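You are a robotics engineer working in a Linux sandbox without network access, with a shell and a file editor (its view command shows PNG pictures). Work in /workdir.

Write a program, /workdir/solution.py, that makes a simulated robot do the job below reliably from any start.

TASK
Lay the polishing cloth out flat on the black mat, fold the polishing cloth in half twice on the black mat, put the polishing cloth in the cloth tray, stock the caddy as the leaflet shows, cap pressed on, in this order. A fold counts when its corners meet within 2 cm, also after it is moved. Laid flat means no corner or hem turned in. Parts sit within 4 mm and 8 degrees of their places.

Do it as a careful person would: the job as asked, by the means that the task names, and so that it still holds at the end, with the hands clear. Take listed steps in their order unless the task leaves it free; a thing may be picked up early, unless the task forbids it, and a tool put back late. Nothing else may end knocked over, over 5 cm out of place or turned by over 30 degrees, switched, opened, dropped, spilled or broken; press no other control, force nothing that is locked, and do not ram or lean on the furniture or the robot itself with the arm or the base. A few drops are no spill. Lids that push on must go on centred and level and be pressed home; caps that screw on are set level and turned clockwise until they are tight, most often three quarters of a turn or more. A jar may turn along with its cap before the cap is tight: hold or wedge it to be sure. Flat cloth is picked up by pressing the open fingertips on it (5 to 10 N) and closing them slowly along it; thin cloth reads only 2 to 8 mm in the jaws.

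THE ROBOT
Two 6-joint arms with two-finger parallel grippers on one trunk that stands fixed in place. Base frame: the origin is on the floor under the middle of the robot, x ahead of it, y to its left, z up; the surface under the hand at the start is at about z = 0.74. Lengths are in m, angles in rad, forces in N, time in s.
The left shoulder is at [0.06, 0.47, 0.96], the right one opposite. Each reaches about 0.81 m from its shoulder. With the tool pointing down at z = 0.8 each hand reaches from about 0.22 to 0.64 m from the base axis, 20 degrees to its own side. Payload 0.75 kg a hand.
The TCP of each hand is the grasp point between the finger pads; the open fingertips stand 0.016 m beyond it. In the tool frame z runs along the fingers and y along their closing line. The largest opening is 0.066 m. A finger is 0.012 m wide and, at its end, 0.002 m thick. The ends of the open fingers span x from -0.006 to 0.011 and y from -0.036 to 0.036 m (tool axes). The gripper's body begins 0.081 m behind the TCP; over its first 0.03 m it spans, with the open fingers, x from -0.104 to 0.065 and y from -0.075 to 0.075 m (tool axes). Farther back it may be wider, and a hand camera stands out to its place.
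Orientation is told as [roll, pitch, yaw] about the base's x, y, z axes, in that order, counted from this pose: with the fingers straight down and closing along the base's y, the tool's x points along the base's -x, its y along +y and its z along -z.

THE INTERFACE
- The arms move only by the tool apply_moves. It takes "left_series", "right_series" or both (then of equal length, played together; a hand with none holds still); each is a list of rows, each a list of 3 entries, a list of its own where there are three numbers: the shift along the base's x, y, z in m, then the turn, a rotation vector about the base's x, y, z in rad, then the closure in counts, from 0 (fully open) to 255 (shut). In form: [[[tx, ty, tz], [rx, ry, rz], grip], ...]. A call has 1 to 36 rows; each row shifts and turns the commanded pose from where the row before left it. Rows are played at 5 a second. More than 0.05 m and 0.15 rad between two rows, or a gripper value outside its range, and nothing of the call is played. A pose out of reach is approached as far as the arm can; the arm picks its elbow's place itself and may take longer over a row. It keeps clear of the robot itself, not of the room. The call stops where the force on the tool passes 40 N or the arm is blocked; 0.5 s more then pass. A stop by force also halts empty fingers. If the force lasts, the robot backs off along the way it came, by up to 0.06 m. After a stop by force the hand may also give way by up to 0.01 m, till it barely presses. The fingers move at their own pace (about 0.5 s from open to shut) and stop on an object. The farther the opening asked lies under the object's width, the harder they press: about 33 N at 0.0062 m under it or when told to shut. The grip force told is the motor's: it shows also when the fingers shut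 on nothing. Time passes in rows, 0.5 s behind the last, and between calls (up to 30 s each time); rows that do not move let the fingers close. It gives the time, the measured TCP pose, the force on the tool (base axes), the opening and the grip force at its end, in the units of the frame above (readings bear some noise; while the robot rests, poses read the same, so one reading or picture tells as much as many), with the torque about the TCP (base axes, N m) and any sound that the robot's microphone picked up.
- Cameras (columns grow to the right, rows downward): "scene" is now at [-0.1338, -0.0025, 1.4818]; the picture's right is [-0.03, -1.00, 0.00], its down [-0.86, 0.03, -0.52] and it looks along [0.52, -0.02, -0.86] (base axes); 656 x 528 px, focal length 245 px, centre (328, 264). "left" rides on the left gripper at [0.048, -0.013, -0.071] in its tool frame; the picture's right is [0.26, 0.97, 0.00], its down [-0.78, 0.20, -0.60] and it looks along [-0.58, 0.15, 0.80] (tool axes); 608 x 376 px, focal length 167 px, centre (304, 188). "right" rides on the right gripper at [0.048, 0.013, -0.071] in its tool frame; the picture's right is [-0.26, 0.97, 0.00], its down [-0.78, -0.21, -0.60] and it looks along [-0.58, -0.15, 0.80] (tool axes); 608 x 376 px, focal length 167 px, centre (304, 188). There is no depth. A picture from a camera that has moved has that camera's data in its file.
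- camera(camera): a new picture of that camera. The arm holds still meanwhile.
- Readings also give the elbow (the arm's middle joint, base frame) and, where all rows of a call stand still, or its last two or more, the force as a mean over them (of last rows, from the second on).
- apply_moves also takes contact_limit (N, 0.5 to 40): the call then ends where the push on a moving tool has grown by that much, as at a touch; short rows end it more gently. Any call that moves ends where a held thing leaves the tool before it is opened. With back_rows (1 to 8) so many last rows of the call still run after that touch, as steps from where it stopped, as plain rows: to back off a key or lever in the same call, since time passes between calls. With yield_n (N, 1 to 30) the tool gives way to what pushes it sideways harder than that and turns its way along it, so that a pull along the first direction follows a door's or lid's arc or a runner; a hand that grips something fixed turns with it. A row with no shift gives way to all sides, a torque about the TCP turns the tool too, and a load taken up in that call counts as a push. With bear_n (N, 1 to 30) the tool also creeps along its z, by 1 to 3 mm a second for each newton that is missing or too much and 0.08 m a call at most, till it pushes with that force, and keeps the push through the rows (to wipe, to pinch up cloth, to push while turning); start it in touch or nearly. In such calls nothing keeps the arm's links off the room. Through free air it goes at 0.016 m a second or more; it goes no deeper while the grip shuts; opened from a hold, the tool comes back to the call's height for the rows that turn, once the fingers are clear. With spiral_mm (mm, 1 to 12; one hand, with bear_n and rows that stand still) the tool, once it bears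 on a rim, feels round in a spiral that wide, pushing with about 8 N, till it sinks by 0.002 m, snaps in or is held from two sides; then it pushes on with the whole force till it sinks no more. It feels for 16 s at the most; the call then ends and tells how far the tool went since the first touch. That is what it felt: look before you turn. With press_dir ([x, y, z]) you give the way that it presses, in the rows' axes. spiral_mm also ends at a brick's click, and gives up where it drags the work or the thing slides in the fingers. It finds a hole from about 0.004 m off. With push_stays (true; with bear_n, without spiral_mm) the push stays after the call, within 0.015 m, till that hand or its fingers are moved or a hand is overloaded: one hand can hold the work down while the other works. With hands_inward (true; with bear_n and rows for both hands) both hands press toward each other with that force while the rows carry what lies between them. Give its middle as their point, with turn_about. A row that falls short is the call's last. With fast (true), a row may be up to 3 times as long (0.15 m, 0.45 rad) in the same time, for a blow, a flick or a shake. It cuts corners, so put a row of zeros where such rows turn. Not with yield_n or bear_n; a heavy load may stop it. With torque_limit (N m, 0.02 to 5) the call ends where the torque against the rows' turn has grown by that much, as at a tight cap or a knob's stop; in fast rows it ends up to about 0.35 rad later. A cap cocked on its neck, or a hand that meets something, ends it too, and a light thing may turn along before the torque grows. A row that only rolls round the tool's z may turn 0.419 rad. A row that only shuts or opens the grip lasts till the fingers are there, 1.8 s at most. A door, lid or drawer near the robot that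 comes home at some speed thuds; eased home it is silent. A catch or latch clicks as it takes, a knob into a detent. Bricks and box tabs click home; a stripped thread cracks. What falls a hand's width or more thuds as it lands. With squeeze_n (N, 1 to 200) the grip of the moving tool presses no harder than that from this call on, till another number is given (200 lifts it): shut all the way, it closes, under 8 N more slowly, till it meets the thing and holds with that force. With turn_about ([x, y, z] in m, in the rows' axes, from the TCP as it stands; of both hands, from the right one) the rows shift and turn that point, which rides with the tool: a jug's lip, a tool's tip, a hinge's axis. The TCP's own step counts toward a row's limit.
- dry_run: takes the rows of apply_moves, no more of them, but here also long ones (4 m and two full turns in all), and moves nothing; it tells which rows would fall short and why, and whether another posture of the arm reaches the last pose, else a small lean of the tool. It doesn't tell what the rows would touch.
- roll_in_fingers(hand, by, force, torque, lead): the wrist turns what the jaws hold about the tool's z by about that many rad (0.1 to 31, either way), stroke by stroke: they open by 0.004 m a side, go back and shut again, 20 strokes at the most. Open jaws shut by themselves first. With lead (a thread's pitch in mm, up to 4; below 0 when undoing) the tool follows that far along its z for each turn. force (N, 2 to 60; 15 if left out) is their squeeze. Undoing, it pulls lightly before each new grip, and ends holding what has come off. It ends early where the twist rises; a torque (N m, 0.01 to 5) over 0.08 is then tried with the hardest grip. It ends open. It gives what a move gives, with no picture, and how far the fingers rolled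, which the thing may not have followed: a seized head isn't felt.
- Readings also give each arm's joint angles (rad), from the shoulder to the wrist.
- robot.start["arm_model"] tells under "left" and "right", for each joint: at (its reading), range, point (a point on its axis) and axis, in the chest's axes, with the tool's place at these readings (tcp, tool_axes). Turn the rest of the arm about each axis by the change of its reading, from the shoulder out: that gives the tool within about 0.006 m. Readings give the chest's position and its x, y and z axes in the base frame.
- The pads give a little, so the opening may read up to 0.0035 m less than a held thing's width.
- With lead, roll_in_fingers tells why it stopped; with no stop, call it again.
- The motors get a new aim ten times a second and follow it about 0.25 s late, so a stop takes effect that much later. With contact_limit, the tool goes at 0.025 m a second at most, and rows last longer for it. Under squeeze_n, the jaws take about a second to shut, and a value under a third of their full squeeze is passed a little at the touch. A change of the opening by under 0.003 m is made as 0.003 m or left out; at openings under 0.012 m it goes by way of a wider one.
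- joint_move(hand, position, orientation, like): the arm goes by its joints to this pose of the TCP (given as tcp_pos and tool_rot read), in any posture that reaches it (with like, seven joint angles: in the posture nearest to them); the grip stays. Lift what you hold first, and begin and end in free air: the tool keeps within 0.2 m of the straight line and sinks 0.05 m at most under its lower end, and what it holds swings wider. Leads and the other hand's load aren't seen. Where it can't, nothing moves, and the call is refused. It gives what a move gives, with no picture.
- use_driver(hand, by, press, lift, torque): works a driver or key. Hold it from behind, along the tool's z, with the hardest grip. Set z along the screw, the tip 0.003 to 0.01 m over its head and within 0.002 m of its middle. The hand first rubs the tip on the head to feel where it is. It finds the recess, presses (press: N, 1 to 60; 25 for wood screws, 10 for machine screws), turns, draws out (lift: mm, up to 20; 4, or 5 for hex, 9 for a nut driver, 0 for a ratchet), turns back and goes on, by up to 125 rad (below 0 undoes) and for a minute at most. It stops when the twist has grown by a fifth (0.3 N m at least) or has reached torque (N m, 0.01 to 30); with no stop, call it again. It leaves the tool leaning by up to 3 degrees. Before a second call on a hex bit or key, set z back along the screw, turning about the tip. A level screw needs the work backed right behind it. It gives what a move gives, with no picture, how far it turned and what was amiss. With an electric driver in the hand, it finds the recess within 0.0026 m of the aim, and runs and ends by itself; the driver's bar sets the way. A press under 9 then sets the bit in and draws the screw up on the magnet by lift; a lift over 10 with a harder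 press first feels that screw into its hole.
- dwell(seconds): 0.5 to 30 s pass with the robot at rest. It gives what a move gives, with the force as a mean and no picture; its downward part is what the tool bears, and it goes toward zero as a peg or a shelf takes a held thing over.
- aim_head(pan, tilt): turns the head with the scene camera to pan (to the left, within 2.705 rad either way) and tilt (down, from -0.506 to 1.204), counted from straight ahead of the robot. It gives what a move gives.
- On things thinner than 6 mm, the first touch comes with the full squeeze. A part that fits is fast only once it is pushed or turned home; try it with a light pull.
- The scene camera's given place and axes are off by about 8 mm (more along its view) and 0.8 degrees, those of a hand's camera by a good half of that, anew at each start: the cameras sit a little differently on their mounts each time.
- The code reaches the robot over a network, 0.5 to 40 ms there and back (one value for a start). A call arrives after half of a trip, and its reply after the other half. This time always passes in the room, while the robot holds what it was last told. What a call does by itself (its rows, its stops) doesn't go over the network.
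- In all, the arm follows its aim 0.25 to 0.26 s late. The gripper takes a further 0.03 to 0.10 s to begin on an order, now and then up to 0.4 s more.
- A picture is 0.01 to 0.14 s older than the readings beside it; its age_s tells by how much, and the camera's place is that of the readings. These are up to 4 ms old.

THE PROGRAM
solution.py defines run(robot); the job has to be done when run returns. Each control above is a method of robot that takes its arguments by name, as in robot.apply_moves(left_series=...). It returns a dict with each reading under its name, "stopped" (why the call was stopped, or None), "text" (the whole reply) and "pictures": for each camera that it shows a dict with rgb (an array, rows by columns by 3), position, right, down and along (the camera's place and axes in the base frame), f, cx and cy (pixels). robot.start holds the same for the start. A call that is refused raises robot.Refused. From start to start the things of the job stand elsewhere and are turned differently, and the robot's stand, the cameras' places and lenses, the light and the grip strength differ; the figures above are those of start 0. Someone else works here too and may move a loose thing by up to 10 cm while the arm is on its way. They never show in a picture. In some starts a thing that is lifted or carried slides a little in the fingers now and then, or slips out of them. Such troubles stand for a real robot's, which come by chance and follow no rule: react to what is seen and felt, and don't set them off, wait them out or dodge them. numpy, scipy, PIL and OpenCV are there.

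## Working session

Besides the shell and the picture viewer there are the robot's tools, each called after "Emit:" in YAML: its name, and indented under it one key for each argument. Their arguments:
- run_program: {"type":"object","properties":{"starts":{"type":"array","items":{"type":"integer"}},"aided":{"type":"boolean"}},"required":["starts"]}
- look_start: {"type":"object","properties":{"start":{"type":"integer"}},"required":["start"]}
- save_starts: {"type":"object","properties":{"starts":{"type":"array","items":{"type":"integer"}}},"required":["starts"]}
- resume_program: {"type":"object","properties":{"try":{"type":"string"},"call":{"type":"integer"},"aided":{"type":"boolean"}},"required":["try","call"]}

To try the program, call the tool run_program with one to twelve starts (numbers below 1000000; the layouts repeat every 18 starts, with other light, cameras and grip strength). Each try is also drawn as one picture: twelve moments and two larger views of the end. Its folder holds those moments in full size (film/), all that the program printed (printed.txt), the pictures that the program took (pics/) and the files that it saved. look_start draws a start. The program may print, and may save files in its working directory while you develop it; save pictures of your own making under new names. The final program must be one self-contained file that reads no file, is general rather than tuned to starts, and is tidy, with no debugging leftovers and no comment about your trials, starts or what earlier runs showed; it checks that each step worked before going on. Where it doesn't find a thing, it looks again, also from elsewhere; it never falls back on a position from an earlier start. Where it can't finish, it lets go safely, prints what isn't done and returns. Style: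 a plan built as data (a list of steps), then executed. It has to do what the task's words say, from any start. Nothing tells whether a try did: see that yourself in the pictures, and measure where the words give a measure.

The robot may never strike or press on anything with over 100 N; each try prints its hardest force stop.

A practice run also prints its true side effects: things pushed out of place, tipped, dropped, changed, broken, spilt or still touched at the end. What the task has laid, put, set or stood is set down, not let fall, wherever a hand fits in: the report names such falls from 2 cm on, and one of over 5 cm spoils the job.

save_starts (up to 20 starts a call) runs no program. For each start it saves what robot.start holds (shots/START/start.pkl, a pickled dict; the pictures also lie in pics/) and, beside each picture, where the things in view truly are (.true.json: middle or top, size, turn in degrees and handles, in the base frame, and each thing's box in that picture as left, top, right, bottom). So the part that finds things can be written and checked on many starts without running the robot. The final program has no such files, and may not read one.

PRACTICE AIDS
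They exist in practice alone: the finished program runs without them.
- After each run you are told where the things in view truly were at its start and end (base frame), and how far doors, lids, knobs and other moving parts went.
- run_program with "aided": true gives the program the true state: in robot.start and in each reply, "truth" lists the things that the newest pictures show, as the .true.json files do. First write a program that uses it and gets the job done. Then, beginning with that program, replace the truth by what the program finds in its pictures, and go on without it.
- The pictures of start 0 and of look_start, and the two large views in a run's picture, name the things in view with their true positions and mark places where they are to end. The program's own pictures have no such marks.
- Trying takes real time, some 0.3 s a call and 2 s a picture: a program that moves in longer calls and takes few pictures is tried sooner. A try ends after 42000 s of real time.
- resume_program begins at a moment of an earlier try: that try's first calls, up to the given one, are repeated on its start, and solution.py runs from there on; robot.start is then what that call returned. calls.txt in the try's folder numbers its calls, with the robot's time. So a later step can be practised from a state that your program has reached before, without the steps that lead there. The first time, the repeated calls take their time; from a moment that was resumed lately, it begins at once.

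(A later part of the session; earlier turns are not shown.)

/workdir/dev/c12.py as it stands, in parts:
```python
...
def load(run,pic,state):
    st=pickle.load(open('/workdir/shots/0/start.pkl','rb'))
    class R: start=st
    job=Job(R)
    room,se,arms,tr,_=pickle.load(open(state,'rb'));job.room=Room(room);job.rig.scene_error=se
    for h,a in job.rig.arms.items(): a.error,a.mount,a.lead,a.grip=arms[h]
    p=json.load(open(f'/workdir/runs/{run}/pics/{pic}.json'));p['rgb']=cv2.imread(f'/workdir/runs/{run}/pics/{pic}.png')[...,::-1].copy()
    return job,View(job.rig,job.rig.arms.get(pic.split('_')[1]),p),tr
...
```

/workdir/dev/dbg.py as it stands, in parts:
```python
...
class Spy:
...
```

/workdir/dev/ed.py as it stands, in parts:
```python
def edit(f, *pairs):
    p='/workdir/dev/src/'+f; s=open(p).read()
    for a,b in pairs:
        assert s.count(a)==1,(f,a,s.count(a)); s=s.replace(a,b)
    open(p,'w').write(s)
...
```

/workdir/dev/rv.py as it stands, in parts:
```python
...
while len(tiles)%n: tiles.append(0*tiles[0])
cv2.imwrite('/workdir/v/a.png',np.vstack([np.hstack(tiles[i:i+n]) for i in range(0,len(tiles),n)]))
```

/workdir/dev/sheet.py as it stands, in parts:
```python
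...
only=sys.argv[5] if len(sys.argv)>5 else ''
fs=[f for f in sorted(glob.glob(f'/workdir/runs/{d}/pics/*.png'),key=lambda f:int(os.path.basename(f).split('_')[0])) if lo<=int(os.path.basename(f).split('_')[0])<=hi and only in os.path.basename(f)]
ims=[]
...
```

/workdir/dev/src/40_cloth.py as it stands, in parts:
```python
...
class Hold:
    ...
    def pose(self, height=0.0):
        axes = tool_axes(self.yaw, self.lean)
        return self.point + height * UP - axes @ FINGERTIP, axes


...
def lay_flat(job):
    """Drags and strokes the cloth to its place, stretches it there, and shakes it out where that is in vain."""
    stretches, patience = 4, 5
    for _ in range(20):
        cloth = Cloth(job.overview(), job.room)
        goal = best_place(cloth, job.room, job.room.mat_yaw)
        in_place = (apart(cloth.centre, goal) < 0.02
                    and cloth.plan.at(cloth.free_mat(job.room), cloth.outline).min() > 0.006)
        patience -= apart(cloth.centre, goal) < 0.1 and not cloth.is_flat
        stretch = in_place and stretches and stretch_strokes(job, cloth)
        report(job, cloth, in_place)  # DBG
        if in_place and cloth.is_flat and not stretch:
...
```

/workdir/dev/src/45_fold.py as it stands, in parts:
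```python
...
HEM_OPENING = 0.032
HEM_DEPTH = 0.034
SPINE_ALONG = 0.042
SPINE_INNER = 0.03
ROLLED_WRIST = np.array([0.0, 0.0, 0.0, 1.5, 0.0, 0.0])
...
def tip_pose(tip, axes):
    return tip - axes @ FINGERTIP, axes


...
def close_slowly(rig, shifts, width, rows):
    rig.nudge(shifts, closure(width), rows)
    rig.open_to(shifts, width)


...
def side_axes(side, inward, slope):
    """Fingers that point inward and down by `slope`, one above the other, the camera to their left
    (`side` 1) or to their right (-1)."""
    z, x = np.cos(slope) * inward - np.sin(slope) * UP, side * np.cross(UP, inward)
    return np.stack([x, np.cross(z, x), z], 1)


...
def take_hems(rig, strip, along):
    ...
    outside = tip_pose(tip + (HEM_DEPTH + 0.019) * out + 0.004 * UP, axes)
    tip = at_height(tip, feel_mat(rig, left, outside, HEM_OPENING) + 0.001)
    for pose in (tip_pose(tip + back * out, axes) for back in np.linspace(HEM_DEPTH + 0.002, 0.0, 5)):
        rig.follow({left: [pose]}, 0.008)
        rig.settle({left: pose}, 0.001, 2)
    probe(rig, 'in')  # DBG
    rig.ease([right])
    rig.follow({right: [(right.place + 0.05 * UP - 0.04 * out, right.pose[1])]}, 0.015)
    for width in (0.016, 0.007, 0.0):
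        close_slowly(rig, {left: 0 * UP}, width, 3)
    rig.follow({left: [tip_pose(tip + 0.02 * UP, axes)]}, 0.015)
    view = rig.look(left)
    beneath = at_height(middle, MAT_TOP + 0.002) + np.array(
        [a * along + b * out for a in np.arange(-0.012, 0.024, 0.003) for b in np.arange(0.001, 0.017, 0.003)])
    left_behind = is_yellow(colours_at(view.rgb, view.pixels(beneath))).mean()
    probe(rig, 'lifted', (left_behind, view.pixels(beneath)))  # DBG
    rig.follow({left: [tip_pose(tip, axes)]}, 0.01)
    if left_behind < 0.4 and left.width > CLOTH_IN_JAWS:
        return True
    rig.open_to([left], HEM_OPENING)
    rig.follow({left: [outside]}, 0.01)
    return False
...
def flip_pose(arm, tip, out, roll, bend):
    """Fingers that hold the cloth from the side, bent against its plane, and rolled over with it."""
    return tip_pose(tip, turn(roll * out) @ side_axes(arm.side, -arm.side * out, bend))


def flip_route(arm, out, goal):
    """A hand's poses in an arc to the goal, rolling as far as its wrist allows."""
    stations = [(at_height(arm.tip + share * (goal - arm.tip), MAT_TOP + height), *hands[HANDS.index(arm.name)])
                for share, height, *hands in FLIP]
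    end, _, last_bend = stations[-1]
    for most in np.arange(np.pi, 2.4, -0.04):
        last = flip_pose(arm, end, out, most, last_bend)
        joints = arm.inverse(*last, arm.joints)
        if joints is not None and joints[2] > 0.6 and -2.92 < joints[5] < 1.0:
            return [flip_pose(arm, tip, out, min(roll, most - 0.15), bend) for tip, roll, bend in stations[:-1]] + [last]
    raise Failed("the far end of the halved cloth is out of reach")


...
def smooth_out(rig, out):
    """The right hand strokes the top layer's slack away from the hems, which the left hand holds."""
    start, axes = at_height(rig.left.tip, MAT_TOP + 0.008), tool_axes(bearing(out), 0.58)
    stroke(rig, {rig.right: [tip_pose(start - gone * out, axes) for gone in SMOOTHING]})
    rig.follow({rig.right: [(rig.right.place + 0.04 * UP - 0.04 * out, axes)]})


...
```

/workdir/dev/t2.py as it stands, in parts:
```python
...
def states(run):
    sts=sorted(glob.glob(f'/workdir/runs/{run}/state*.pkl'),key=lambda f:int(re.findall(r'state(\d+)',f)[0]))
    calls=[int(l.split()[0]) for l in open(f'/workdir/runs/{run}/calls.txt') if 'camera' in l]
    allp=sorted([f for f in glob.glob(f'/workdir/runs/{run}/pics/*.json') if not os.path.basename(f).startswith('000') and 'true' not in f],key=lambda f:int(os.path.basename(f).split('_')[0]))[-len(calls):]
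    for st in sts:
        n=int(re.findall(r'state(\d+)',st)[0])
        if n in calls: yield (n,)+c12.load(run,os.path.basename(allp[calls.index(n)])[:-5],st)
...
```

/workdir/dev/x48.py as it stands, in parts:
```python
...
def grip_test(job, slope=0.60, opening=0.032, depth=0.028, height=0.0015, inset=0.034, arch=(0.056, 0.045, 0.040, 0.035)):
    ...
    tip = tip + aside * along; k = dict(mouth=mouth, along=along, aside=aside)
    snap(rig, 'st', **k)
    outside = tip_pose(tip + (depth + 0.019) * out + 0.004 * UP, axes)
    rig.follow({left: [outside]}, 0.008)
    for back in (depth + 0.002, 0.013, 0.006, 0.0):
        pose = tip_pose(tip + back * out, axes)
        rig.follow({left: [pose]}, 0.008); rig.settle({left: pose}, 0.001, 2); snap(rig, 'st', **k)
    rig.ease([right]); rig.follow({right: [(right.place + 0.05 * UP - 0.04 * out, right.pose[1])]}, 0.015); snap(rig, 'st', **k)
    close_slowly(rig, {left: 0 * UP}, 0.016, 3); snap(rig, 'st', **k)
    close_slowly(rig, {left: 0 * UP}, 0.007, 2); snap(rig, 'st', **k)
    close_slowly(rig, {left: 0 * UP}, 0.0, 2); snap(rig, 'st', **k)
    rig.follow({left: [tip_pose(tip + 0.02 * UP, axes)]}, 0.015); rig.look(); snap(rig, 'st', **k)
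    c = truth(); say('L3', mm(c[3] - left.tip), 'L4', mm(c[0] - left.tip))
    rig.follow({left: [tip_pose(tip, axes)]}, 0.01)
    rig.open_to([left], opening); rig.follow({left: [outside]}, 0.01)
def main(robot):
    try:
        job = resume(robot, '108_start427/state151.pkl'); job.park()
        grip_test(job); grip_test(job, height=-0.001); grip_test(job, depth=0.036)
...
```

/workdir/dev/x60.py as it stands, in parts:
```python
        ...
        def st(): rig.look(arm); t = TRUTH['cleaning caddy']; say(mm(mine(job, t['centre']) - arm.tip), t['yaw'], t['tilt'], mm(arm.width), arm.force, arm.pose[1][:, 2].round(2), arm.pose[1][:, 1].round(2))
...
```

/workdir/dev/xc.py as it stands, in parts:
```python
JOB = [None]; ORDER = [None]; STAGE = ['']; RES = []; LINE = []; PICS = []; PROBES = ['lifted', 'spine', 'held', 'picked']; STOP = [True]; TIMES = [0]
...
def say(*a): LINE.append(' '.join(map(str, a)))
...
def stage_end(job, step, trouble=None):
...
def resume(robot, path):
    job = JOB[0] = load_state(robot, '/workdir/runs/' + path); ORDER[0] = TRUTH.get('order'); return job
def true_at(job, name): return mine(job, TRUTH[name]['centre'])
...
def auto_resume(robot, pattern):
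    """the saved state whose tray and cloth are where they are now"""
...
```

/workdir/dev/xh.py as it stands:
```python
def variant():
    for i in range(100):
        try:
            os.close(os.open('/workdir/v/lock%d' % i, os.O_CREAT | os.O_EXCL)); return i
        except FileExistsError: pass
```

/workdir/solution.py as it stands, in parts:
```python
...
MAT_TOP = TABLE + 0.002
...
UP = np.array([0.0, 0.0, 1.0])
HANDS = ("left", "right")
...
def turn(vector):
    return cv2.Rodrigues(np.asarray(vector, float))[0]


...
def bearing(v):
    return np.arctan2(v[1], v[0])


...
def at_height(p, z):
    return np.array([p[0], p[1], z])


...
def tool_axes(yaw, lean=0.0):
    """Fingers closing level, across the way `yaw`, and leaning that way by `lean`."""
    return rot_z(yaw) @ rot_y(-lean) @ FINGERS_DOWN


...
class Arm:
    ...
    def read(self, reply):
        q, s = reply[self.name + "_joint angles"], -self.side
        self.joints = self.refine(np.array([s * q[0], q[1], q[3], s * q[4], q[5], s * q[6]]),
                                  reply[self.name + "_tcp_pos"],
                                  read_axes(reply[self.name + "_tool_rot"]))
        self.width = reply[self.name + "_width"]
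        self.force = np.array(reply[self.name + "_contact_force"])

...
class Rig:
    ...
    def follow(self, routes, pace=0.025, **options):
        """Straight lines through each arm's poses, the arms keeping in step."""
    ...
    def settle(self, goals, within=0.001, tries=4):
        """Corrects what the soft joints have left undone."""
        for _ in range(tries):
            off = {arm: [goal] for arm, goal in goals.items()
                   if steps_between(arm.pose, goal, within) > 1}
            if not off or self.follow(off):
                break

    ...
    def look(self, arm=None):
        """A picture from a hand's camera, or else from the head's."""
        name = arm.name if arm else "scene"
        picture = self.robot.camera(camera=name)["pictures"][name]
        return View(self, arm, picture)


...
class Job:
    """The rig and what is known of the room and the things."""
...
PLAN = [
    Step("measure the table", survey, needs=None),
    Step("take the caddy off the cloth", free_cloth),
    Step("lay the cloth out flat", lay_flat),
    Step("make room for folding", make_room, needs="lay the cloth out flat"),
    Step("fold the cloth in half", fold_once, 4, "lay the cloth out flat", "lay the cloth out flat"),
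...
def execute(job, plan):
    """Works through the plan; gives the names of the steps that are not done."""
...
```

```bash
cd /workdir && cat dev/src/10_arm.py
```

```text
# ---------------------------------------------------------------- arms

UPPER_ARM = np.array([0.05955, 0.0, 0.3])
FOREARM = 0.3
HAND_LENGTH = 0.1997
JOINT_LOW = np.array([-3.0, -1.75, 0.36, -3.0, -1.75, -2.98])
JOINT_HIGH = np.array([3.0, 1.19, 3.04, 3.0, 2.12, 2.98])
JOINT_PLAY = np.array([2.0, 8.5, 6.0, 1.0, 2.0, 3.5]) * 1e-3
JOINT_STIFFNESS = np.array([90.0, 205.0, 265.0, 45.0, 105.0, 20.0])
ARM_ERROR_SPREAD = np.r_[[0.008] * 3, [0.006] * 2, 0.015, 0.008, 0.008, [0.04] * 3,
                         [0.006] * 3, [0.006] * 3]
NO_ERROR = np.zeros(len(ARM_ERROR_SPREAD))
OPENING = 0.066
FULL_SQUEEZE = 200.0
FINGERTIP = np.array([0.0035, 0.0, 0.016])
# The hand as balls in the tool's frame: x, y, z, radius. A finger's y counts from its pad.
FINGER_BALLS = np.array([[0.003, 0.001, 0.011, 0.005], [0.003, 0.004, -0.002, 0.007],
                         [0.002, 0.008, -0.020, 0.011], [0.0, 0.013, -0.042, 0.018],
                         [0.0, 0.016, -0.066, 0.022]])
HAND_BALLS = np.array([[0.0, 0.048, -0.100, 0.030], [0.0, -0.048, -0.100, 0.030],
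                       [0.0, 0.0, -0.105, 0.038], [0.052, 0.0, -0.078, 0.022],
                       [-0.050, 0.0, -0.135, 0.030], [-0.095, 0.012, -0.125, 0.032],
                       [-0.095, -0.012, -0.125, 0.032], [0.0, 0.0, -0.150, 0.040]])


def read_axes(angles):
    return Rotation.from_euler("xyz", angles).as_matrix() @ FINGERS_DOWN


def picture_axes(picture):
    u, _, v = np.linalg.svd(np.stack([picture["right"], picture["down"], picture["along"]], 1))
    return u @ v


class Arm:
    """Kinematics of one arm. `error` holds the shoulder's shift and tilt, the joints'
    offsets and the shift and turn of the camera's mount."""

    def __init__(self, name, start):
        self.name = name
        self.side = 1 if name == "left" else -1
        self.shoulder = np.add(start["chest position"], start["arm_model"][name]["point"][1])
        self.error = NO_ERROR
        self.lead = np.zeros(6)
        self.push = np.zeros(6)
        self.grip = 0
        self.read(start)
        picture = start["pictures"][name]
        place, axes = self.forward(self.joints, NO_ERROR)
        self.mount = axes.T @ (picture["position"] - place), axes.T @ picture_axes(picture)

    def read(self, reply):
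        q, s = reply[self.name + "_joint angles"], -self.side
        self.joints = self.refine(np.array([s * q[0], q[1], q[3], s * q[4], q[5], s * q[6]]),
                                  reply[self.name + "_tcp_pos"],
                                  read_axes(reply[self.name + "_tool_rot"]))
        self.width = reply[self.name + "_width"]
        self.force = np.array(reply[self.name + "_contact_force"])

    def refine(self, joints, place, axes):
        """Coarse joint readings, sharpened by the pose read with them."""
        def miss(q):
            p, r = self.forward(q, NO_ERROR)
            return np.r_[p - place, 0.2 * turn_vector(r @ axes.T)]
        now = miss(joints)
        slope = np.stack([(miss(joints + d) - now) / 1e-5 for d in 1e-5 * np.eye(6)], 1)
        return joints - np.linalg.solve(slope.T @ slope + 1e-3 * np.eye(6), slope.T @ now)

    def chain(self, joints, error=None):
        """Elbow, wrist and the tool's axes."""
        e = self.error if error is None else error
        q = joints + e[5:11]
        waist = turn([e[3], e[4], 0.0]) @ rot_z(q[0])
        elbow = self.shoulder + e[:3] + waist @ rot_y(q[1]) @ UPPER_ARM
        forearm = waist @ rot_y(q[1] + q[2])
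        axes = forearm @ rot_z(q[3]) @ rot_y(q[4]) @ rot_z(q[5])
        return elbow, elbow + FOREARM * forearm[:, 2], axes

    def forward(self, joints, error=None):
        _, wrist, axes = self.chain(joints, error)
        return wrist + HAND_LENGTH * axes[:, 2], axes

    def camera_pose(self, joints, error=None):
        e = self.error if error is None else error
        place, axes = self.forward(joints, e)
        return place + axes @ (self.mount[0] + e[11:14]), axes @ turn(e[14:17]) @ self.mount[1]

    def inverse(self, place, axes, near=None):
        """Joint readings for a true pose, the wrist unrolled or else nearest to `near`."""
        e = self.error
        base = turn([e[3], e[4], 0.0])
        wrist = base.T @ (place - HAND_LENGTH * axes[:, 2] - self.shoulder - e[:3])
        upper, span = np.linalg.norm(UPPER_ARM), np.linalg.norm(wrist)
        cosine = (span ** 2 - upper ** 2 - FOREARM ** 2) / (2 * upper * FOREARM)
        if abs(cosine) >= 1:
            return None
        bend, crook = np.arccos(cosine), np.arctan2(UPPER_ARM[0], UPPER_ARM[2])
        waist = bearing(wrist)
        lift = (np.arctan2(np.hypot(wrist[0], wrist[1]), wrist[2]) - crook
                - np.arctan2(FOREARM * np.sin(bend), upper + FOREARM * cosine))
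        m = (base @ rot_z(waist) @ rot_y(lift + bend + crook)).T @ axes
        roll, pitch = np.arctan2(m[1, 2], m[0, 2]), np.arccos(np.clip(m[2, 2], -1, 1))
        options = []
        for r, p in ((roll, pitch), (wrap(roll + np.pi), -pitch)):
            rest = (rot_z(r) @ rot_y(p)).T @ m
            options.append(np.array([waist, lift, bend + crook, r, p, bearing(rest[:, 0])]) - e[5:11])
        best = min(options, key=lambda q: abs(q[3] - (0.0 if near is None else near[3])))
        return best if (best > JOINT_LOW).all() and (best < JOINT_HIGH).all() else None

    @property
    def pose(self):
        return self.forward(self.joints)

    @property
    def place(self):
        return self.pose[0]

    @property
    def tip(self):
        place, axes = self.pose
        return place + axes @ FINGERTIP

    def give(self, force, offset):
        """How far the soft joints give when the tool's point `offset` pushes with `force`."""
        poses = [self.forward(self.joints + d) for d in np.r_[np.zeros((1, 6)), 1e-5 * np.eye(6)]]
        points = np.array([place + axes @ offset for place, axes in poses])
        return (points[1:] - points[0]) @ force / 1e-5 / JOINT_STIFFNESS

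    def balls(self, joints, width):
        """Middles and radii of balls that fill the fingers, the hand and the forearm."""
        elbow, wrist, axes = self.chain(joints)
        finger = FINGER_BALLS + [0.0, width / 2, 0.0, 0.0]
        hand = np.r_[finger, finger * [1, -1, 1, 1], HAND_BALLS]
        middles = wrist + (hand[:, :3] + [0.0, 0.0, HAND_LENGTH]) @ axes.T
        return np.r_[middles, np.linspace(wrist, elbow, 6)], np.r_[hand[:, 3], [0.05] * 6]

    def outward(self, place):
        return bearing(np.asarray(place)[:2] - self.shoulder[:2])

    def strain(self, pose):
        """Grows as a pose nears full stretch, a straight wrist or a joint's end."""
        q = self.inverse(*pose)
        if q is None or q[2] < 0.42:
            return np.inf
        return (4 * max(0.0, 0.75 - q[2]) + 4 * max(0.0, 0.4 - q[4]) + 0.2 * abs(q[3])
                + max(0.0, abs(q[5]) - 2.2))

    def within_reach(self, point, axes, offset=FINGERTIP):
        """The pose with the tool's point `offset` at `point`, leaning outward if it has to."""
        hinge = np.cross(heading(self.outward(point)), UP)
        for elbow, lean in itertools.product((0.55, 0.4), np.arange(0.0, 1.0, 0.03)):
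            leaning = turn(lean * hinge) @ axes
            joints = self.inverse(point - leaning @ offset, leaning)
            if joints is not None and joints[2] > elbow:
                return point - leaning @ offset, leaning
        raise Failed(f"a place is out of the {self.name} arm's reach")


def flipped(joints):
    """The same pose with the wrist rolled half round and bent the other way."""
    return np.r_[joints[:3], wrap(joints[3] + np.pi), -joints[4], wrap(joints[5] + np.pi)]


def gap_between(a, b):
    """The least gap of two sets of balls."""
    return float((np.linalg.norm(a[0][:, None] - b[0], axis=2) - a[1][:, None] - b[1]).min())


def closure(width):
    return int(round(np.clip(255 * (1 - width / OPENING), 0, 255)))


def blend(a, b, share):
    return a[0] + share * (b[0] - a[0]), turn(share * turn_vector(b[1] @ a[1].T)) @ a[1]


def steps_between(a, b, pace):
    """Rows needed from one pose to the next at `pace` metres a row."""
    spin = np.linalg.norm(turn_vector(b[1] @ a[1].T))
    return max(np.linalg.norm(b[0] - a[0]) / pace, spin / min(0.11, 6 * pace))


class Rig:
    """The robot, moved in true poses."""

    def __init__(self, robot):
        self.robot = robot
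        self.arms = {name: Arm(name, robot.start) for name in HANDS}
        self.left, self.right = self.arms["left"], self.arms["right"]
        self.scene_error = np.zeros(6)
        self.snaps = 0

    def call(self, control, **arguments):
        try:
            reply = getattr(self.robot, control)(**arguments)
        except self.robot.Refused as refusal:
            raise Failed(f"the robot refused a move ({refusal})") from None
        self.snaps += "snap" in reply["text"].partition("heard:")[2].partition("\n")[0]
        for arm in self.arms.values():
            arm.read(reply)
            if reply["stopped"]:
                arm.push, arm.lead = np.zeros(6), np.zeros(6)
        return reply

    def rows(self, arm, path):
        """Rows along a joint path, led by the joints' friction."""
        rows, before = [], arm.joints
        aim = arm.forward(before + arm.lead, NO_ERROR)
        for joints in path:
            arm.lead = np.clip(arm.lead + 8 * (joints - before), -JOINT_PLAY, JOINT_PLAY)
            place, axes = arm.forward(joints + arm.lead, NO_ERROR)
            shift, spin = place - aim[0], turn_vector(axes @ aim[1].T)
            share = min(1.0, 0.0495 / (np.linalg.norm(shift) + 1e-9),
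                        0.148 / (np.linalg.norm(spin) + 1e-9))
            rows.append([(share * shift).tolist(), (share * spin).tolist(), arm.grip])
            aim, before = (aim[0] + share * shift, turn(share * spin) @ aim[1]), joints
        return rows

    def play(self, paths, **options):
        """Runs joint paths of equal length; tells why they were stopped, if they were."""
        series = {arm.name + "_series": self.rows(arm, path) for arm, path in paths.items()}
        for first in range(0, len(next(iter(series.values()))), 36):
            part = {name: rows[first:first + 36] for name, rows in series.items()}
            stopped = self.call("apply_moves", **part, **options)["stopped"]
            if stopped:
                return stopped
        return None

    def follow(self, routes, pace=0.025, **options):
        """Straight lines through each arm's poses, the arms keeping in step."""
        poses = {arm: [arm.pose] + list(route) for arm, route in routes.items()}
        paths = {arm: [arm.joints] for arm in routes}
        for leg in range(len(next(iter(routes.values())))):
            count = max(steps_between(p[leg], p[leg + 1], pace) for p in poses.values())
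            count = max(1, int(np.ceil(count - 0.05)))
            for (arm, p), k in itertools.product(poses.items(), range(1, count + 1)):
                joints = arm.inverse(*blend(p[leg], p[leg + 1], k / count), near=paths[arm][-1])
                if joints is None and k == count:
                    raise Failed(f"a place is out of the {arm.name} arm's reach")
                paths[arm].append(paths[arm][-1] if joints is None else joints)
        return self.play({arm: path[1:] for arm, path in paths.items()}, **options)

    def settle(self, goals, within=0.001, tries=4):
        """Corrects what the soft joints have left undone."""
        for _ in range(tries):
            off = {arm: [goal] for arm, goal in goals.items()
                   if steps_between(arm.pose, goal, within) > 1}
            if not off or self.follow(off):
                break

    def swing(self, goals, pace=0.04):
        """Goes by the joints, through free air."""
        ends = {arm: arm.inverse(*goal) for arm, goal in goals.items()}
        if any(end is None for end in ends.values()):
            raise Failed("a place is out of reach")
        plain = {arm: end for arm, end in ends.items() if min(arm.joints[4], end[4]) > 0.12}
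        count = 1
        for arm, end in plain.items():
            poses = [arm.forward(q) for q in np.linspace(arm.joints, end, 9)]
            longest = max(steps_between(a, b, pace) for a, b in zip(poses, poses[1:]))
            count = max(count, int(np.ceil(8 * longest)))
        if plain and self.play({arm: np.linspace(arm.joints, end, count + 1)[1:] for arm, end in plain.items()}):
            raise Failed("a hand was stopped on its way")
        for arm, end in ends.items():
            if arm not in plain or np.abs(arm.joints - end).max() > 0.3:
                self.take_posture(arm, end)

    def take_posture(self, arm, joints):
        place, axes = arm.forward(joints, NO_ERROR)
        q, s, before = joints.tolist(), -arm.side, arm.joints
        self.call("joint_move", hand=arm.name, position=place.tolist(),
                  orientation=Rotation.from_matrix(axes @ FINGERS_DOWN).as_euler("xyz").tolist(),
                  like=[s * q[0], q[1], 0.0, q[2], s * q[3], q[4], s * q[5]])
        arm.lead = JOINT_PLAY * np.sign(joints - before)
        if np.linalg.norm(arm.place - arm.forward(joints)[0]) > 0.04:
            raise Failed(f"the {arm.name} arm did not arrive")

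    def stand(self, closures, **options):
        """Rows that only work the fingers."""
        series = {}
        for arm, values in closures.items():
            series[arm.name + "_series"] = [[[0, 0, 0], [0, 0, 0], int(v)] for v in values]
            arm.grip = int(values[-1])
        return self.call("apply_moves", **series, **options)

    def bear(self, forces, offset=FINGERTIP):
        """Aims the joints so far beyond where they are that the tools push straight, without drift."""
        series = {}
        for arm, force in forces.items():
            push = arm.give(force, offset)
            old, new = (arm.forward(arm.joints + q, NO_ERROR) for q in (arm.push, push))
            count = int(np.ceil(steps_between(old, new, 0.006))) + 1
            row = [((new[0] - old[0]) / count).tolist(), (turn_vector(new[1] @ old[1].T) / count).tolist(), arm.grip]
            series[arm], arm.push = [row] * count, push
        length = max(map(len, series.values())) + 2
        return self.call("apply_moves", **{
            arm.name + "_series": rows + [[[0, 0, 0], [0, 0, 0], arm.grip]] * (length - len(rows))
            for arm, rows in series.items()})["stopped"]

    def press(self, arms, force, offset=FINGERTIP):
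        """Comes down from just above a surface till each tool bears on it with about `force`."""
        asked = dict.fromkeys(arms, 0.0)
        missing = dict.fromkeys(arms, force + 2.0)
        for _ in range(6):
            asked = {arm: asked[arm] + missing[arm] for arm in missing}
            if self.bear({arm: -value * UP for arm, value in asked.items()}, offset):
                raise Failed("a hand struck something")
            missing = {arm: force - arm.force[2] for arm in asked if abs(force - arm.force[2]) > 0.2 * force}
            if not missing:
                break

    def ease(self, arms):
        self.bear({arm: np.zeros(3) for arm in arms})

    def nudge(self, shifts, closures=None, rows=2):
        """Shifts the commanded poses, whatever the hands touch, while the fingers go to `closures`."""
        series = {}
        for arm, shift in shifts.items():
            last = arm.grip if closures is None else closures
            grips, arm.grip = np.linspace(arm.grip, last, rows + 1)[1:], last
            series[arm.name + "_series"] = [[(shift / rows).tolist(), [0, 0, 0], int(g)] for g in grips]
        return self.call("apply_moves", **series)["stopped"]

    def open_to(self, arms, width):
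        self.stand({arm: [closure(width)] * 2 for arm in arms})

    def look(self, arm=None):
        """A picture from a hand's camera, or else from the head's."""
        name = arm.name if arm else "scene"
        picture = self.robot.camera(camera=name)["pictures"][name]
        return View(self, arm, picture)
```

```bash
cd /workdir && cat dev/ed.py dev/x46.py dev/build.py; python3 - <<'E'
import sys,glob,pickle,numpy as np
np.set_printoptions(precision=0,suppress=True,linewidth=200)
A=[]
for d in sorted(glob.glob('runs/12[59]*')+glob.glob('runs/148*')):
    try: R=pickle.load(open(d+'/res.pkl','rb'))
    except Exception: continue
    g=lambda tag,st=None:[r for r in R if r['tag']==tag and (st is None or r['stage']==st)]
    if not g('end','f2') or not g('held') or d[-3:]=='504': continue
    c=lambda r:r['c'][[1,2,3,0]]*1e3
    s,h,e=g('spine')[-1],g('held')[-1],g('end','f2')[-1]
    A.append(np.r_[(c(h)-c(s))[0,:2],(c(e)-c(h))[0,:2],h['L'][:2]*1e3,h['R'][:2]*1e3,(h['L']-s['L'])[:2]*1e3])
    print(d[-3:],A[-1])
print(np.mean(A,0),np.std(A,0).round(1).tolist())
E
```

```text
def edit(f, *pairs):
    p='/workdir/dev/src/'+f; s=open(p).read()
    for a,b in pairs:
        assert s.count(a)==1,(f,a,s.count(a)); s=s.replace(a,b)
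    open(p,'w').write(s)
def swap(f, first, nxt, text):
    p='/workdir/dev/src/'+f; s=open(p).read(); a=s.index(first); b=s.index(nxt,a+1) if nxt else len(s)
    open(p,'w').write(s[:a]+text+s[b:])
VARS = [dict()]
def main(robot):
    V = variant() % len(VARS); globals().update(VARS[V]); say('V%d' % V); PICS.extend(['held', 'smooth']); STOP[0] = True
    try:
        job = JOB[0] = Job(Spy(robot)); undone = execute(job, PLAN[:8]); say(undone)
    except SystemError: pass
    finally: print(' | '.join(LINE))
import sys,glob,re
parts=[open(f).read().strip('\n') for f in sorted(glob.glob('/workdir/dev/src/*.py'))]
src='\n\n\n'.join(parts)+'\n'
open('/workdir/dev/lib.py','w').write(src)
if sys.argv[1:]==['final']:
    open('/workdir/solution.py','w').write(''.join(l for l in src.splitlines(True) if not l.rstrip().endswith('# DBG')))
elif len(sys.argv)>1:
    open('/workdir/solution.py','w').write(src+''.join('\n\n'+open('/workdir/dev/'+a).read() for a in sys.argv[1:]))
456 [  1.   2.  -6.   4. 528.  18. 540. -72. 199.   6.]
457 [ -5.   3.  -1.  -4. 521.   4. 535. -86. 194.  -1.]
458 [ -1.   3.  -6.  -0. 514.  21. 536. -69. 190.   9.]
459 [  2.   2.  -2.  -3. 525.  15. 535. -79. 203.   2.]
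460 [ -2.   2.  -5.  -4. 523.  16. 546. -74. 192.  16.]
461 [  3.  -1.  -3.  -0. 530.  16. 544. -75. 197.  12.]
462 [ -1.   1.   6.   1. 526.   5. 544. -76. 195.  12.]
463 [ -5.   4.   2.  -8. 517.  29. 540. -57. 190.  10.]
464 [  2.   2.  -5.  -7. 521.  13. 541. -82. 202.  11.]
465 [  0.   3.  -3.  -1. 537.  22. 560. -70. 198.  14.]
466 [ -4.   5.   1.  -0. 526.  -2. 540. -92. 199.  -2.]
469 [ -3.   3.   3.  -6. 523.  12. 540. -70. 194.   6.]
468 [ -3.   5.  -1.  -4. 519.  12. 530. -75. 196.   2.]
470 [ -1.   4.  -3.  -3. 529.   2. 539. -88. 197.  -2.]
471 [ -3.   2.  -1.  -3. 519.  13. 534. -76. 192.   1.]
472 [ -6.   4.  -1.  -1. 522.   9. 533. -77. 191.   3.]
473 [  1.   2.  -2.  -5. 521.   9. 530. -82. 199.  -3.]
485 [ -5.   4.   3.  10. 523.  -4. 532. -87. 199.  -8.]
486 [ -3.   2.   3.  -1. 531.  17. 540. -68. 198.   6.]
488 [ -2.   2.   1.   2. 521.   0. 530. -90. 191.  -7.]
491 [  2.   3.  -5.  -8. 523.  19. 542. -71. 187.  -1.]
503 [  1.  -2.  -0.  -1. 525.   5. 531. -78. 198.   0.]
509 [  2.   1.  -2.  -3. 525.  20. 545. -70. 196.  11.]
521 [  3.   0.  -3.  -3. 522.   9. 542. -80. 194.   8.]
522 [ -1.  -0.   3.   5. 532.  13. 539. -74. 199.  -1.]
524 [  2.   0.  -1.  -3. 542.  19. 551. -71. 207.   4.]
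527 [  2.   2.   1.  -2. 530.   8. 535. -82. 198.  -9.]
539 [  1.   1.   2.  -1. 521.   7. 523. -78. 194.  -0.]
540 [  3.  -1.  -7.  -5. 522.  22. 538. -63. 191.   7.]
542 [ -1.   2.  -2.   3. 529.   3. 537. -81. 200.  -2.]
545 [  1.   2.  -6.  -4. 519.  15. 538. -75. 196.   8.]
[ -1.   2.  -1.  -2. 525.  12. 538. -76. 196.   4.] [2.7, 1.7, 3.2, 3.8, 5.7, 7.7, 6.9, 7.6, 4.4, 6.5]
```

```bash
cd /workdir
cd dev && python3 - <<'E'
from ed import *
edit('45_fold.py',
("""HEM_DEPTH = 0.034
""","""HEM_DEPTH = 0.034
HEM_SLIDE = 0.022
"""),
("""    for width in (0.016, 0.007, 0.0):
        close_slowly(rig, {left: 0 * UP}, width, 3)
    rig.follow({left: [tip_pose(tip + 0.02 * UP, axes)]}, 0.015)
    view = rig.look(left)
    beneath = at_height(middle, MAT_TOP + 0.002) + np.array(
""","""    close_slowly(rig, {left: 0 * UP}, 0.016, 3)
    tip = tip - (HEM_SLIDE + aside) * along
    rig.follow({left: [tip_pose(tip, axes)]}, 0.006)
    rig.settle({left: tip_pose(tip, axes)}, 0.001, 2)
    for width in (0.007, 0.0):
        close_slowly(rig, {left: 0 * UP}, width, 3)
    rig.follow({left: [tip_pose(tip + 0.02 * UP, axes)]}, 0.015)
    view = rig.look(left)
    beneath = at_height(tip, MAT_TOP + 0.002) + np.array(
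"""),
("""    return tip_pose(tip, turn(roll * out) @ side_axes(arm.side, -arm.side * out, bend))
""","""    axes = turn(roll * out) @ side_axes(arm.side, -arm.side * out, bend)
    return tip_pose(tip - (arm.side > 0) * HEM_SLIDE * axes[:, 0], axes)
"""),
("""    stations = [(at_height(arm.tip + share * (goal - arm.tip), MAT_TOP + height), *hands[HANDS.index(arm.name)])
""","""    start = arm.tip + (arm.side > 0) * HEM_SLIDE * arm.pose[1][:, 0]
    stations = [(at_height(start + share * (goal - start), MAT_TOP + height), *hands[HANDS.index(arm.name)])
"""),
("""    start, axes = at_height(rig.left.tip, MAT_TOP + 0.008), tool_axes(bearing(out), 0.58)
""","""    start = at_height(rig.left.tip + HEM_SLIDE * np.cross(UP, out), MAT_TOP + 0.008)
    axes = tool_axes(bearing(out), 0.58)
"""))
edit('40_cloth.py',("""    stretches, patience = 4, 5
    for""","""    stretches, patience = 2, 5
    for"""),("""                stretches, patience = 4, 5
""","""                stretches, patience = 3, 5
"""))
E
cd .. && cat > dev/x46.py <<'E'
VARS = [dict()]
def main(robot):
    V = variant() % len(VARS); globals().update(VARS[V]); say('V%d' % V); PICS.extend(['smooth']); STOP[0] = True
    try:
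        job = JOB[0] = Job(Spy(robot)); undone = execute(job, PLAN[:8]); say(undone)
    except SystemError: pass
    finally: print(' | '.join(LINE))
E
python3 - <<'E'
import numpy as np
out=np.array([0,1.,0]); print(np.cross([0,0,1.],out))
E
rm -f v/lock*; python3 dev/build.py dbg.py xh.py xc.py x46.py; python3 -c "import ast;ast.parse(open('solution.py').read())"
```

```text
[-1.  0.  0.]
```

```bash
cd /workdir && cat > dev/x61.py <<'E'
def main(robot):
    PICS.extend(['mid', 'held', 'smooth']); STOP[0] = True; STAGE[0] = 'f2'
    try:
        job = auto_resume(robot, '148*')
        for step in PLAN[6:8]:
            step.action(job); stage_end(job, step)
    finally: print(' | '.join(LINE))
E
python3 dev/build.py dbg.py xh.py xc.py x61.py; for r in 503 540 542 522 524; do cat runs/148_start$r/printed.txt | grep -o 'turn@[0-9]*'; done
```

```text
turn@208
turn@214
turn@214
turn@190
turn@303
```

Emit:
resume_program:
  try: "148_start542"
  call: 214
  aided: true

```text
start 542: the program ran to its end; ended at 514 s after 130 calls; force stops 0; side effects: none; picture: runs/151_start542/film.png
truly, at the start (base frame, m): polishing cloth middle [0.363, 0.294, 0.754], its own corners [[0.311, 0.366, 0.741], [0.277, 0.201, 0.745], [0.458, 0.208, 0.755], [0.456, 0.375, 0.741]], 37% lying open; black mat top [0.455, -0.05, 0.742], turned -90.0 degrees; cloth tray top [0.396, -0.436, 0.744], turned -90.0 degrees; cleaning caddy middle [0.557, 0.181, 0.757], turned -103.0 degrees; dropper bottle middle [0.67, -0.318, 0.78], turned 177.0 degrees; dust blower middle [0.609, -0.573, 0.797], turned 76.0 degrees; swab tube middle [0.404, -0.581, 0.78], turned -71.0 degrees; dropper cap middle [0.636, -0.372, 0.75], turned -178.0 degrees; cloth tray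 middle [0.396, -0.436, 0.752], turned -90.0 degrees
truly, at the end (base frame, m): polishing cloth middle [0.401, -0.432, 0.749], its own corners [[0.334, -0.342, 0.746], [0.332, -0.375, 0.745], [0.33, -0.368, 0.748], [0.336, -0.346, 0.745]], 27% lying open; black mat top [0.455, -0.05, 0.742], turned -90.0 degrees; cloth tray top [0.396, -0.436, 0.744], turned -90.0 degrees; cleaning caddy middle [0.556, 0.265, 0.756], turned -103.0 degrees; dropper bottle middle [0.67, -0.318, 0.78], turned 177.0 degrees; dust blower middle [0.609, -0.573, 0.797], turned 76.0 degrees; swab tube middle [0.404, -0.581, 0.78], turned -71.0 degrees; dropper cap middle [0.636, -0.372, 0.75], turned -178.0 degrees; cloth tray middle [0.396, -0.436, 0.752], turned -90.0 degrees
t0/10 | dz-2.2 | s0.0 | f2@312 x 4 17 30 y 3 6 -5 W30 | w9.6 | tray@344 x -2 4 2 y 7 29 33 W33
```

```bash
cd /workdir && cat > dev/st.py <<'E'
# st.py RUN tags: the three pictures taken at those probes, and the corners
import sys,glob,os,cv2,pickle,numpy as np
np.set_printoptions(precision=0,suppress=True,linewidth=200)
rows=[]
for r in sorted(glob.glob('/workdir/runs/'+sys.argv[1])):
    R=pickle.load(open(r+'/res.pkl','rb'))
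    calls=[l.split() for l in open(r+'/calls.txt') if l.split() and l.split()[0].isdigit()]
    pics=sorted(glob.glob(r+'/pics/*.png'),key=lambda f:int(os.path.basename(f).split('_')[0]))
    for x in R:
        if x['stage']=='f2' and x['tag'] in ('lifted','spine','mid','held','smooth','end') and len(sys.argv)<4: print(r[-3:],'%6s'%x['tag'],x['L']*1e3,*((x['c'][[1,2,3,0]]-x['L']*[1,1,0]-[0,0,.742])*1e3))
        if x['tag'] in sys.argv[2].split(','):
            n=sum(1 for c in calls if c[3].startswith('camera') and int(c[0])>x['call']); k=len(pics)-1-n
            ims=[cv2.imread(f) for f in pics[k:k+3]]
            ims[0]=cv2.resize(ims[0][180:274,285:379],(376,376),interpolation=cv2.INTER_CUBIC)
            cv2.putText(ims[0],r[-3:]+x['tag'],(4,14),0,.5,(0,0,255),2); rows.append(np.hstack(ims))
cv2.imwrite('/workdir/v/a.png',np.vstack(rows))
E
python3 dev/st.py '151*' mid,held,smooth
```

```text
542 lifted [307.   6. 778.] [255.  44.   1.] [263.  47.   9.] [-28.  19.  51.] [-35.  14.  39.]
542  spine [308.   5. 761.] [244.  28.   1.] [251.  30.   9.] [-26.  19.  35.] [-34.  10.  25.]
542    mid [418.   1. 850.] [133.  31.   1.] [137.  34.   8.] [  2.  27. 132.] [  5.   8. 143.]
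542   held [545.  -3. 764.] [ 7. 36.  1.] [11. 39.  7.] [14. 22. 42.] [35.  4. 38.]
542 smooth [550.   1. 763.] [ 1. 28.  1.] [ 4. 30.  8.] [16. 22. 41.] [32. 10. 32.]Traceback (most recent call last):
  File "/workdir/dev/st.py", line 10, in <module>
    if x['stage']=='f2' and x['tag'] in ('lifted','spine','mid','held','smooth','end') and len(sys.argv)<4: print(r[-3:],'%6s'%x['tag'],x['L']*1e3,*((x['c'][[1,2,3,0]]-x['L']*[1,1,0]-[0,0,.742])*1e3))
                                                                                                                                        ~^^^^^
KeyError: 'L'
```

View /workdir/v/a.png

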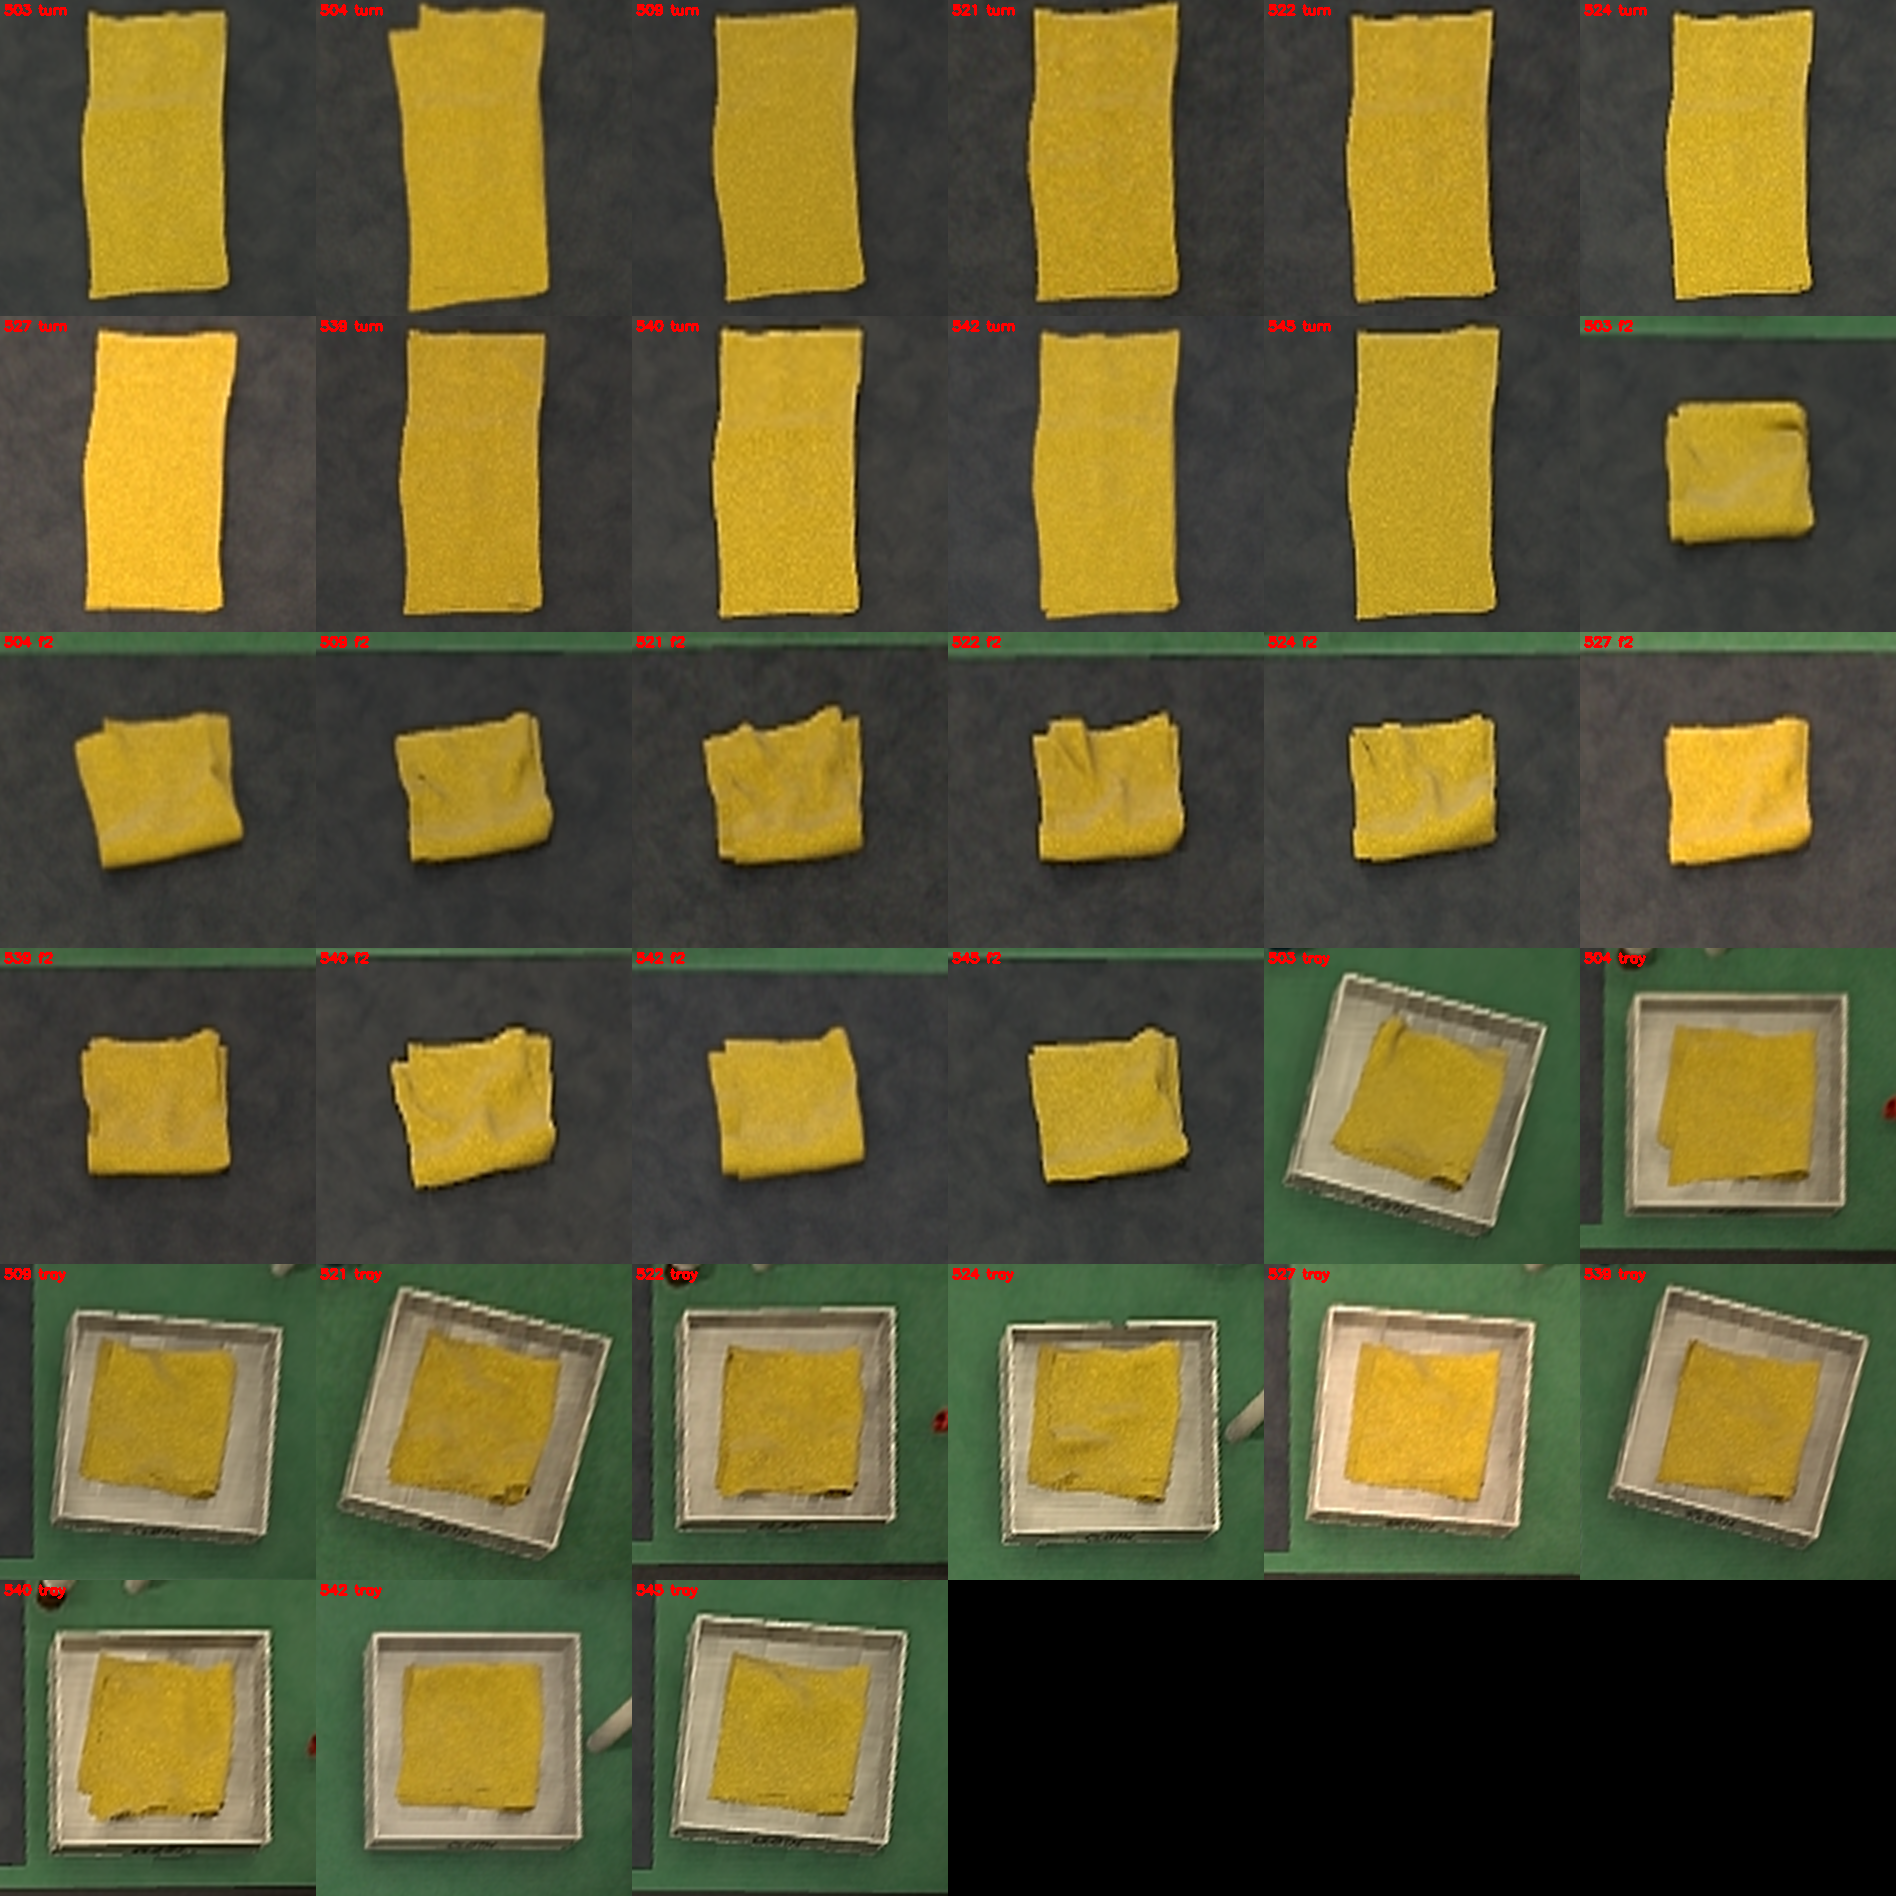

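```bash
cd /workdir && python3 - <<'E'
s=open('dev/st.py').read()
s=s.replace("    for x in R:\n","    for x in R:\n        L=x.setdefault('L',globals().get('L'))\n")
open('dev/st.py','w').write(s)
E
python3 dev/st.py '151*' mid,held,smooth | tail -1
```

```text
542    end [ 197.  441. 1012.] [ 354. -411.    1.] [ 358. -408.    3.] [ 371. -405.    3.] [ 384. -416.    1.]
```

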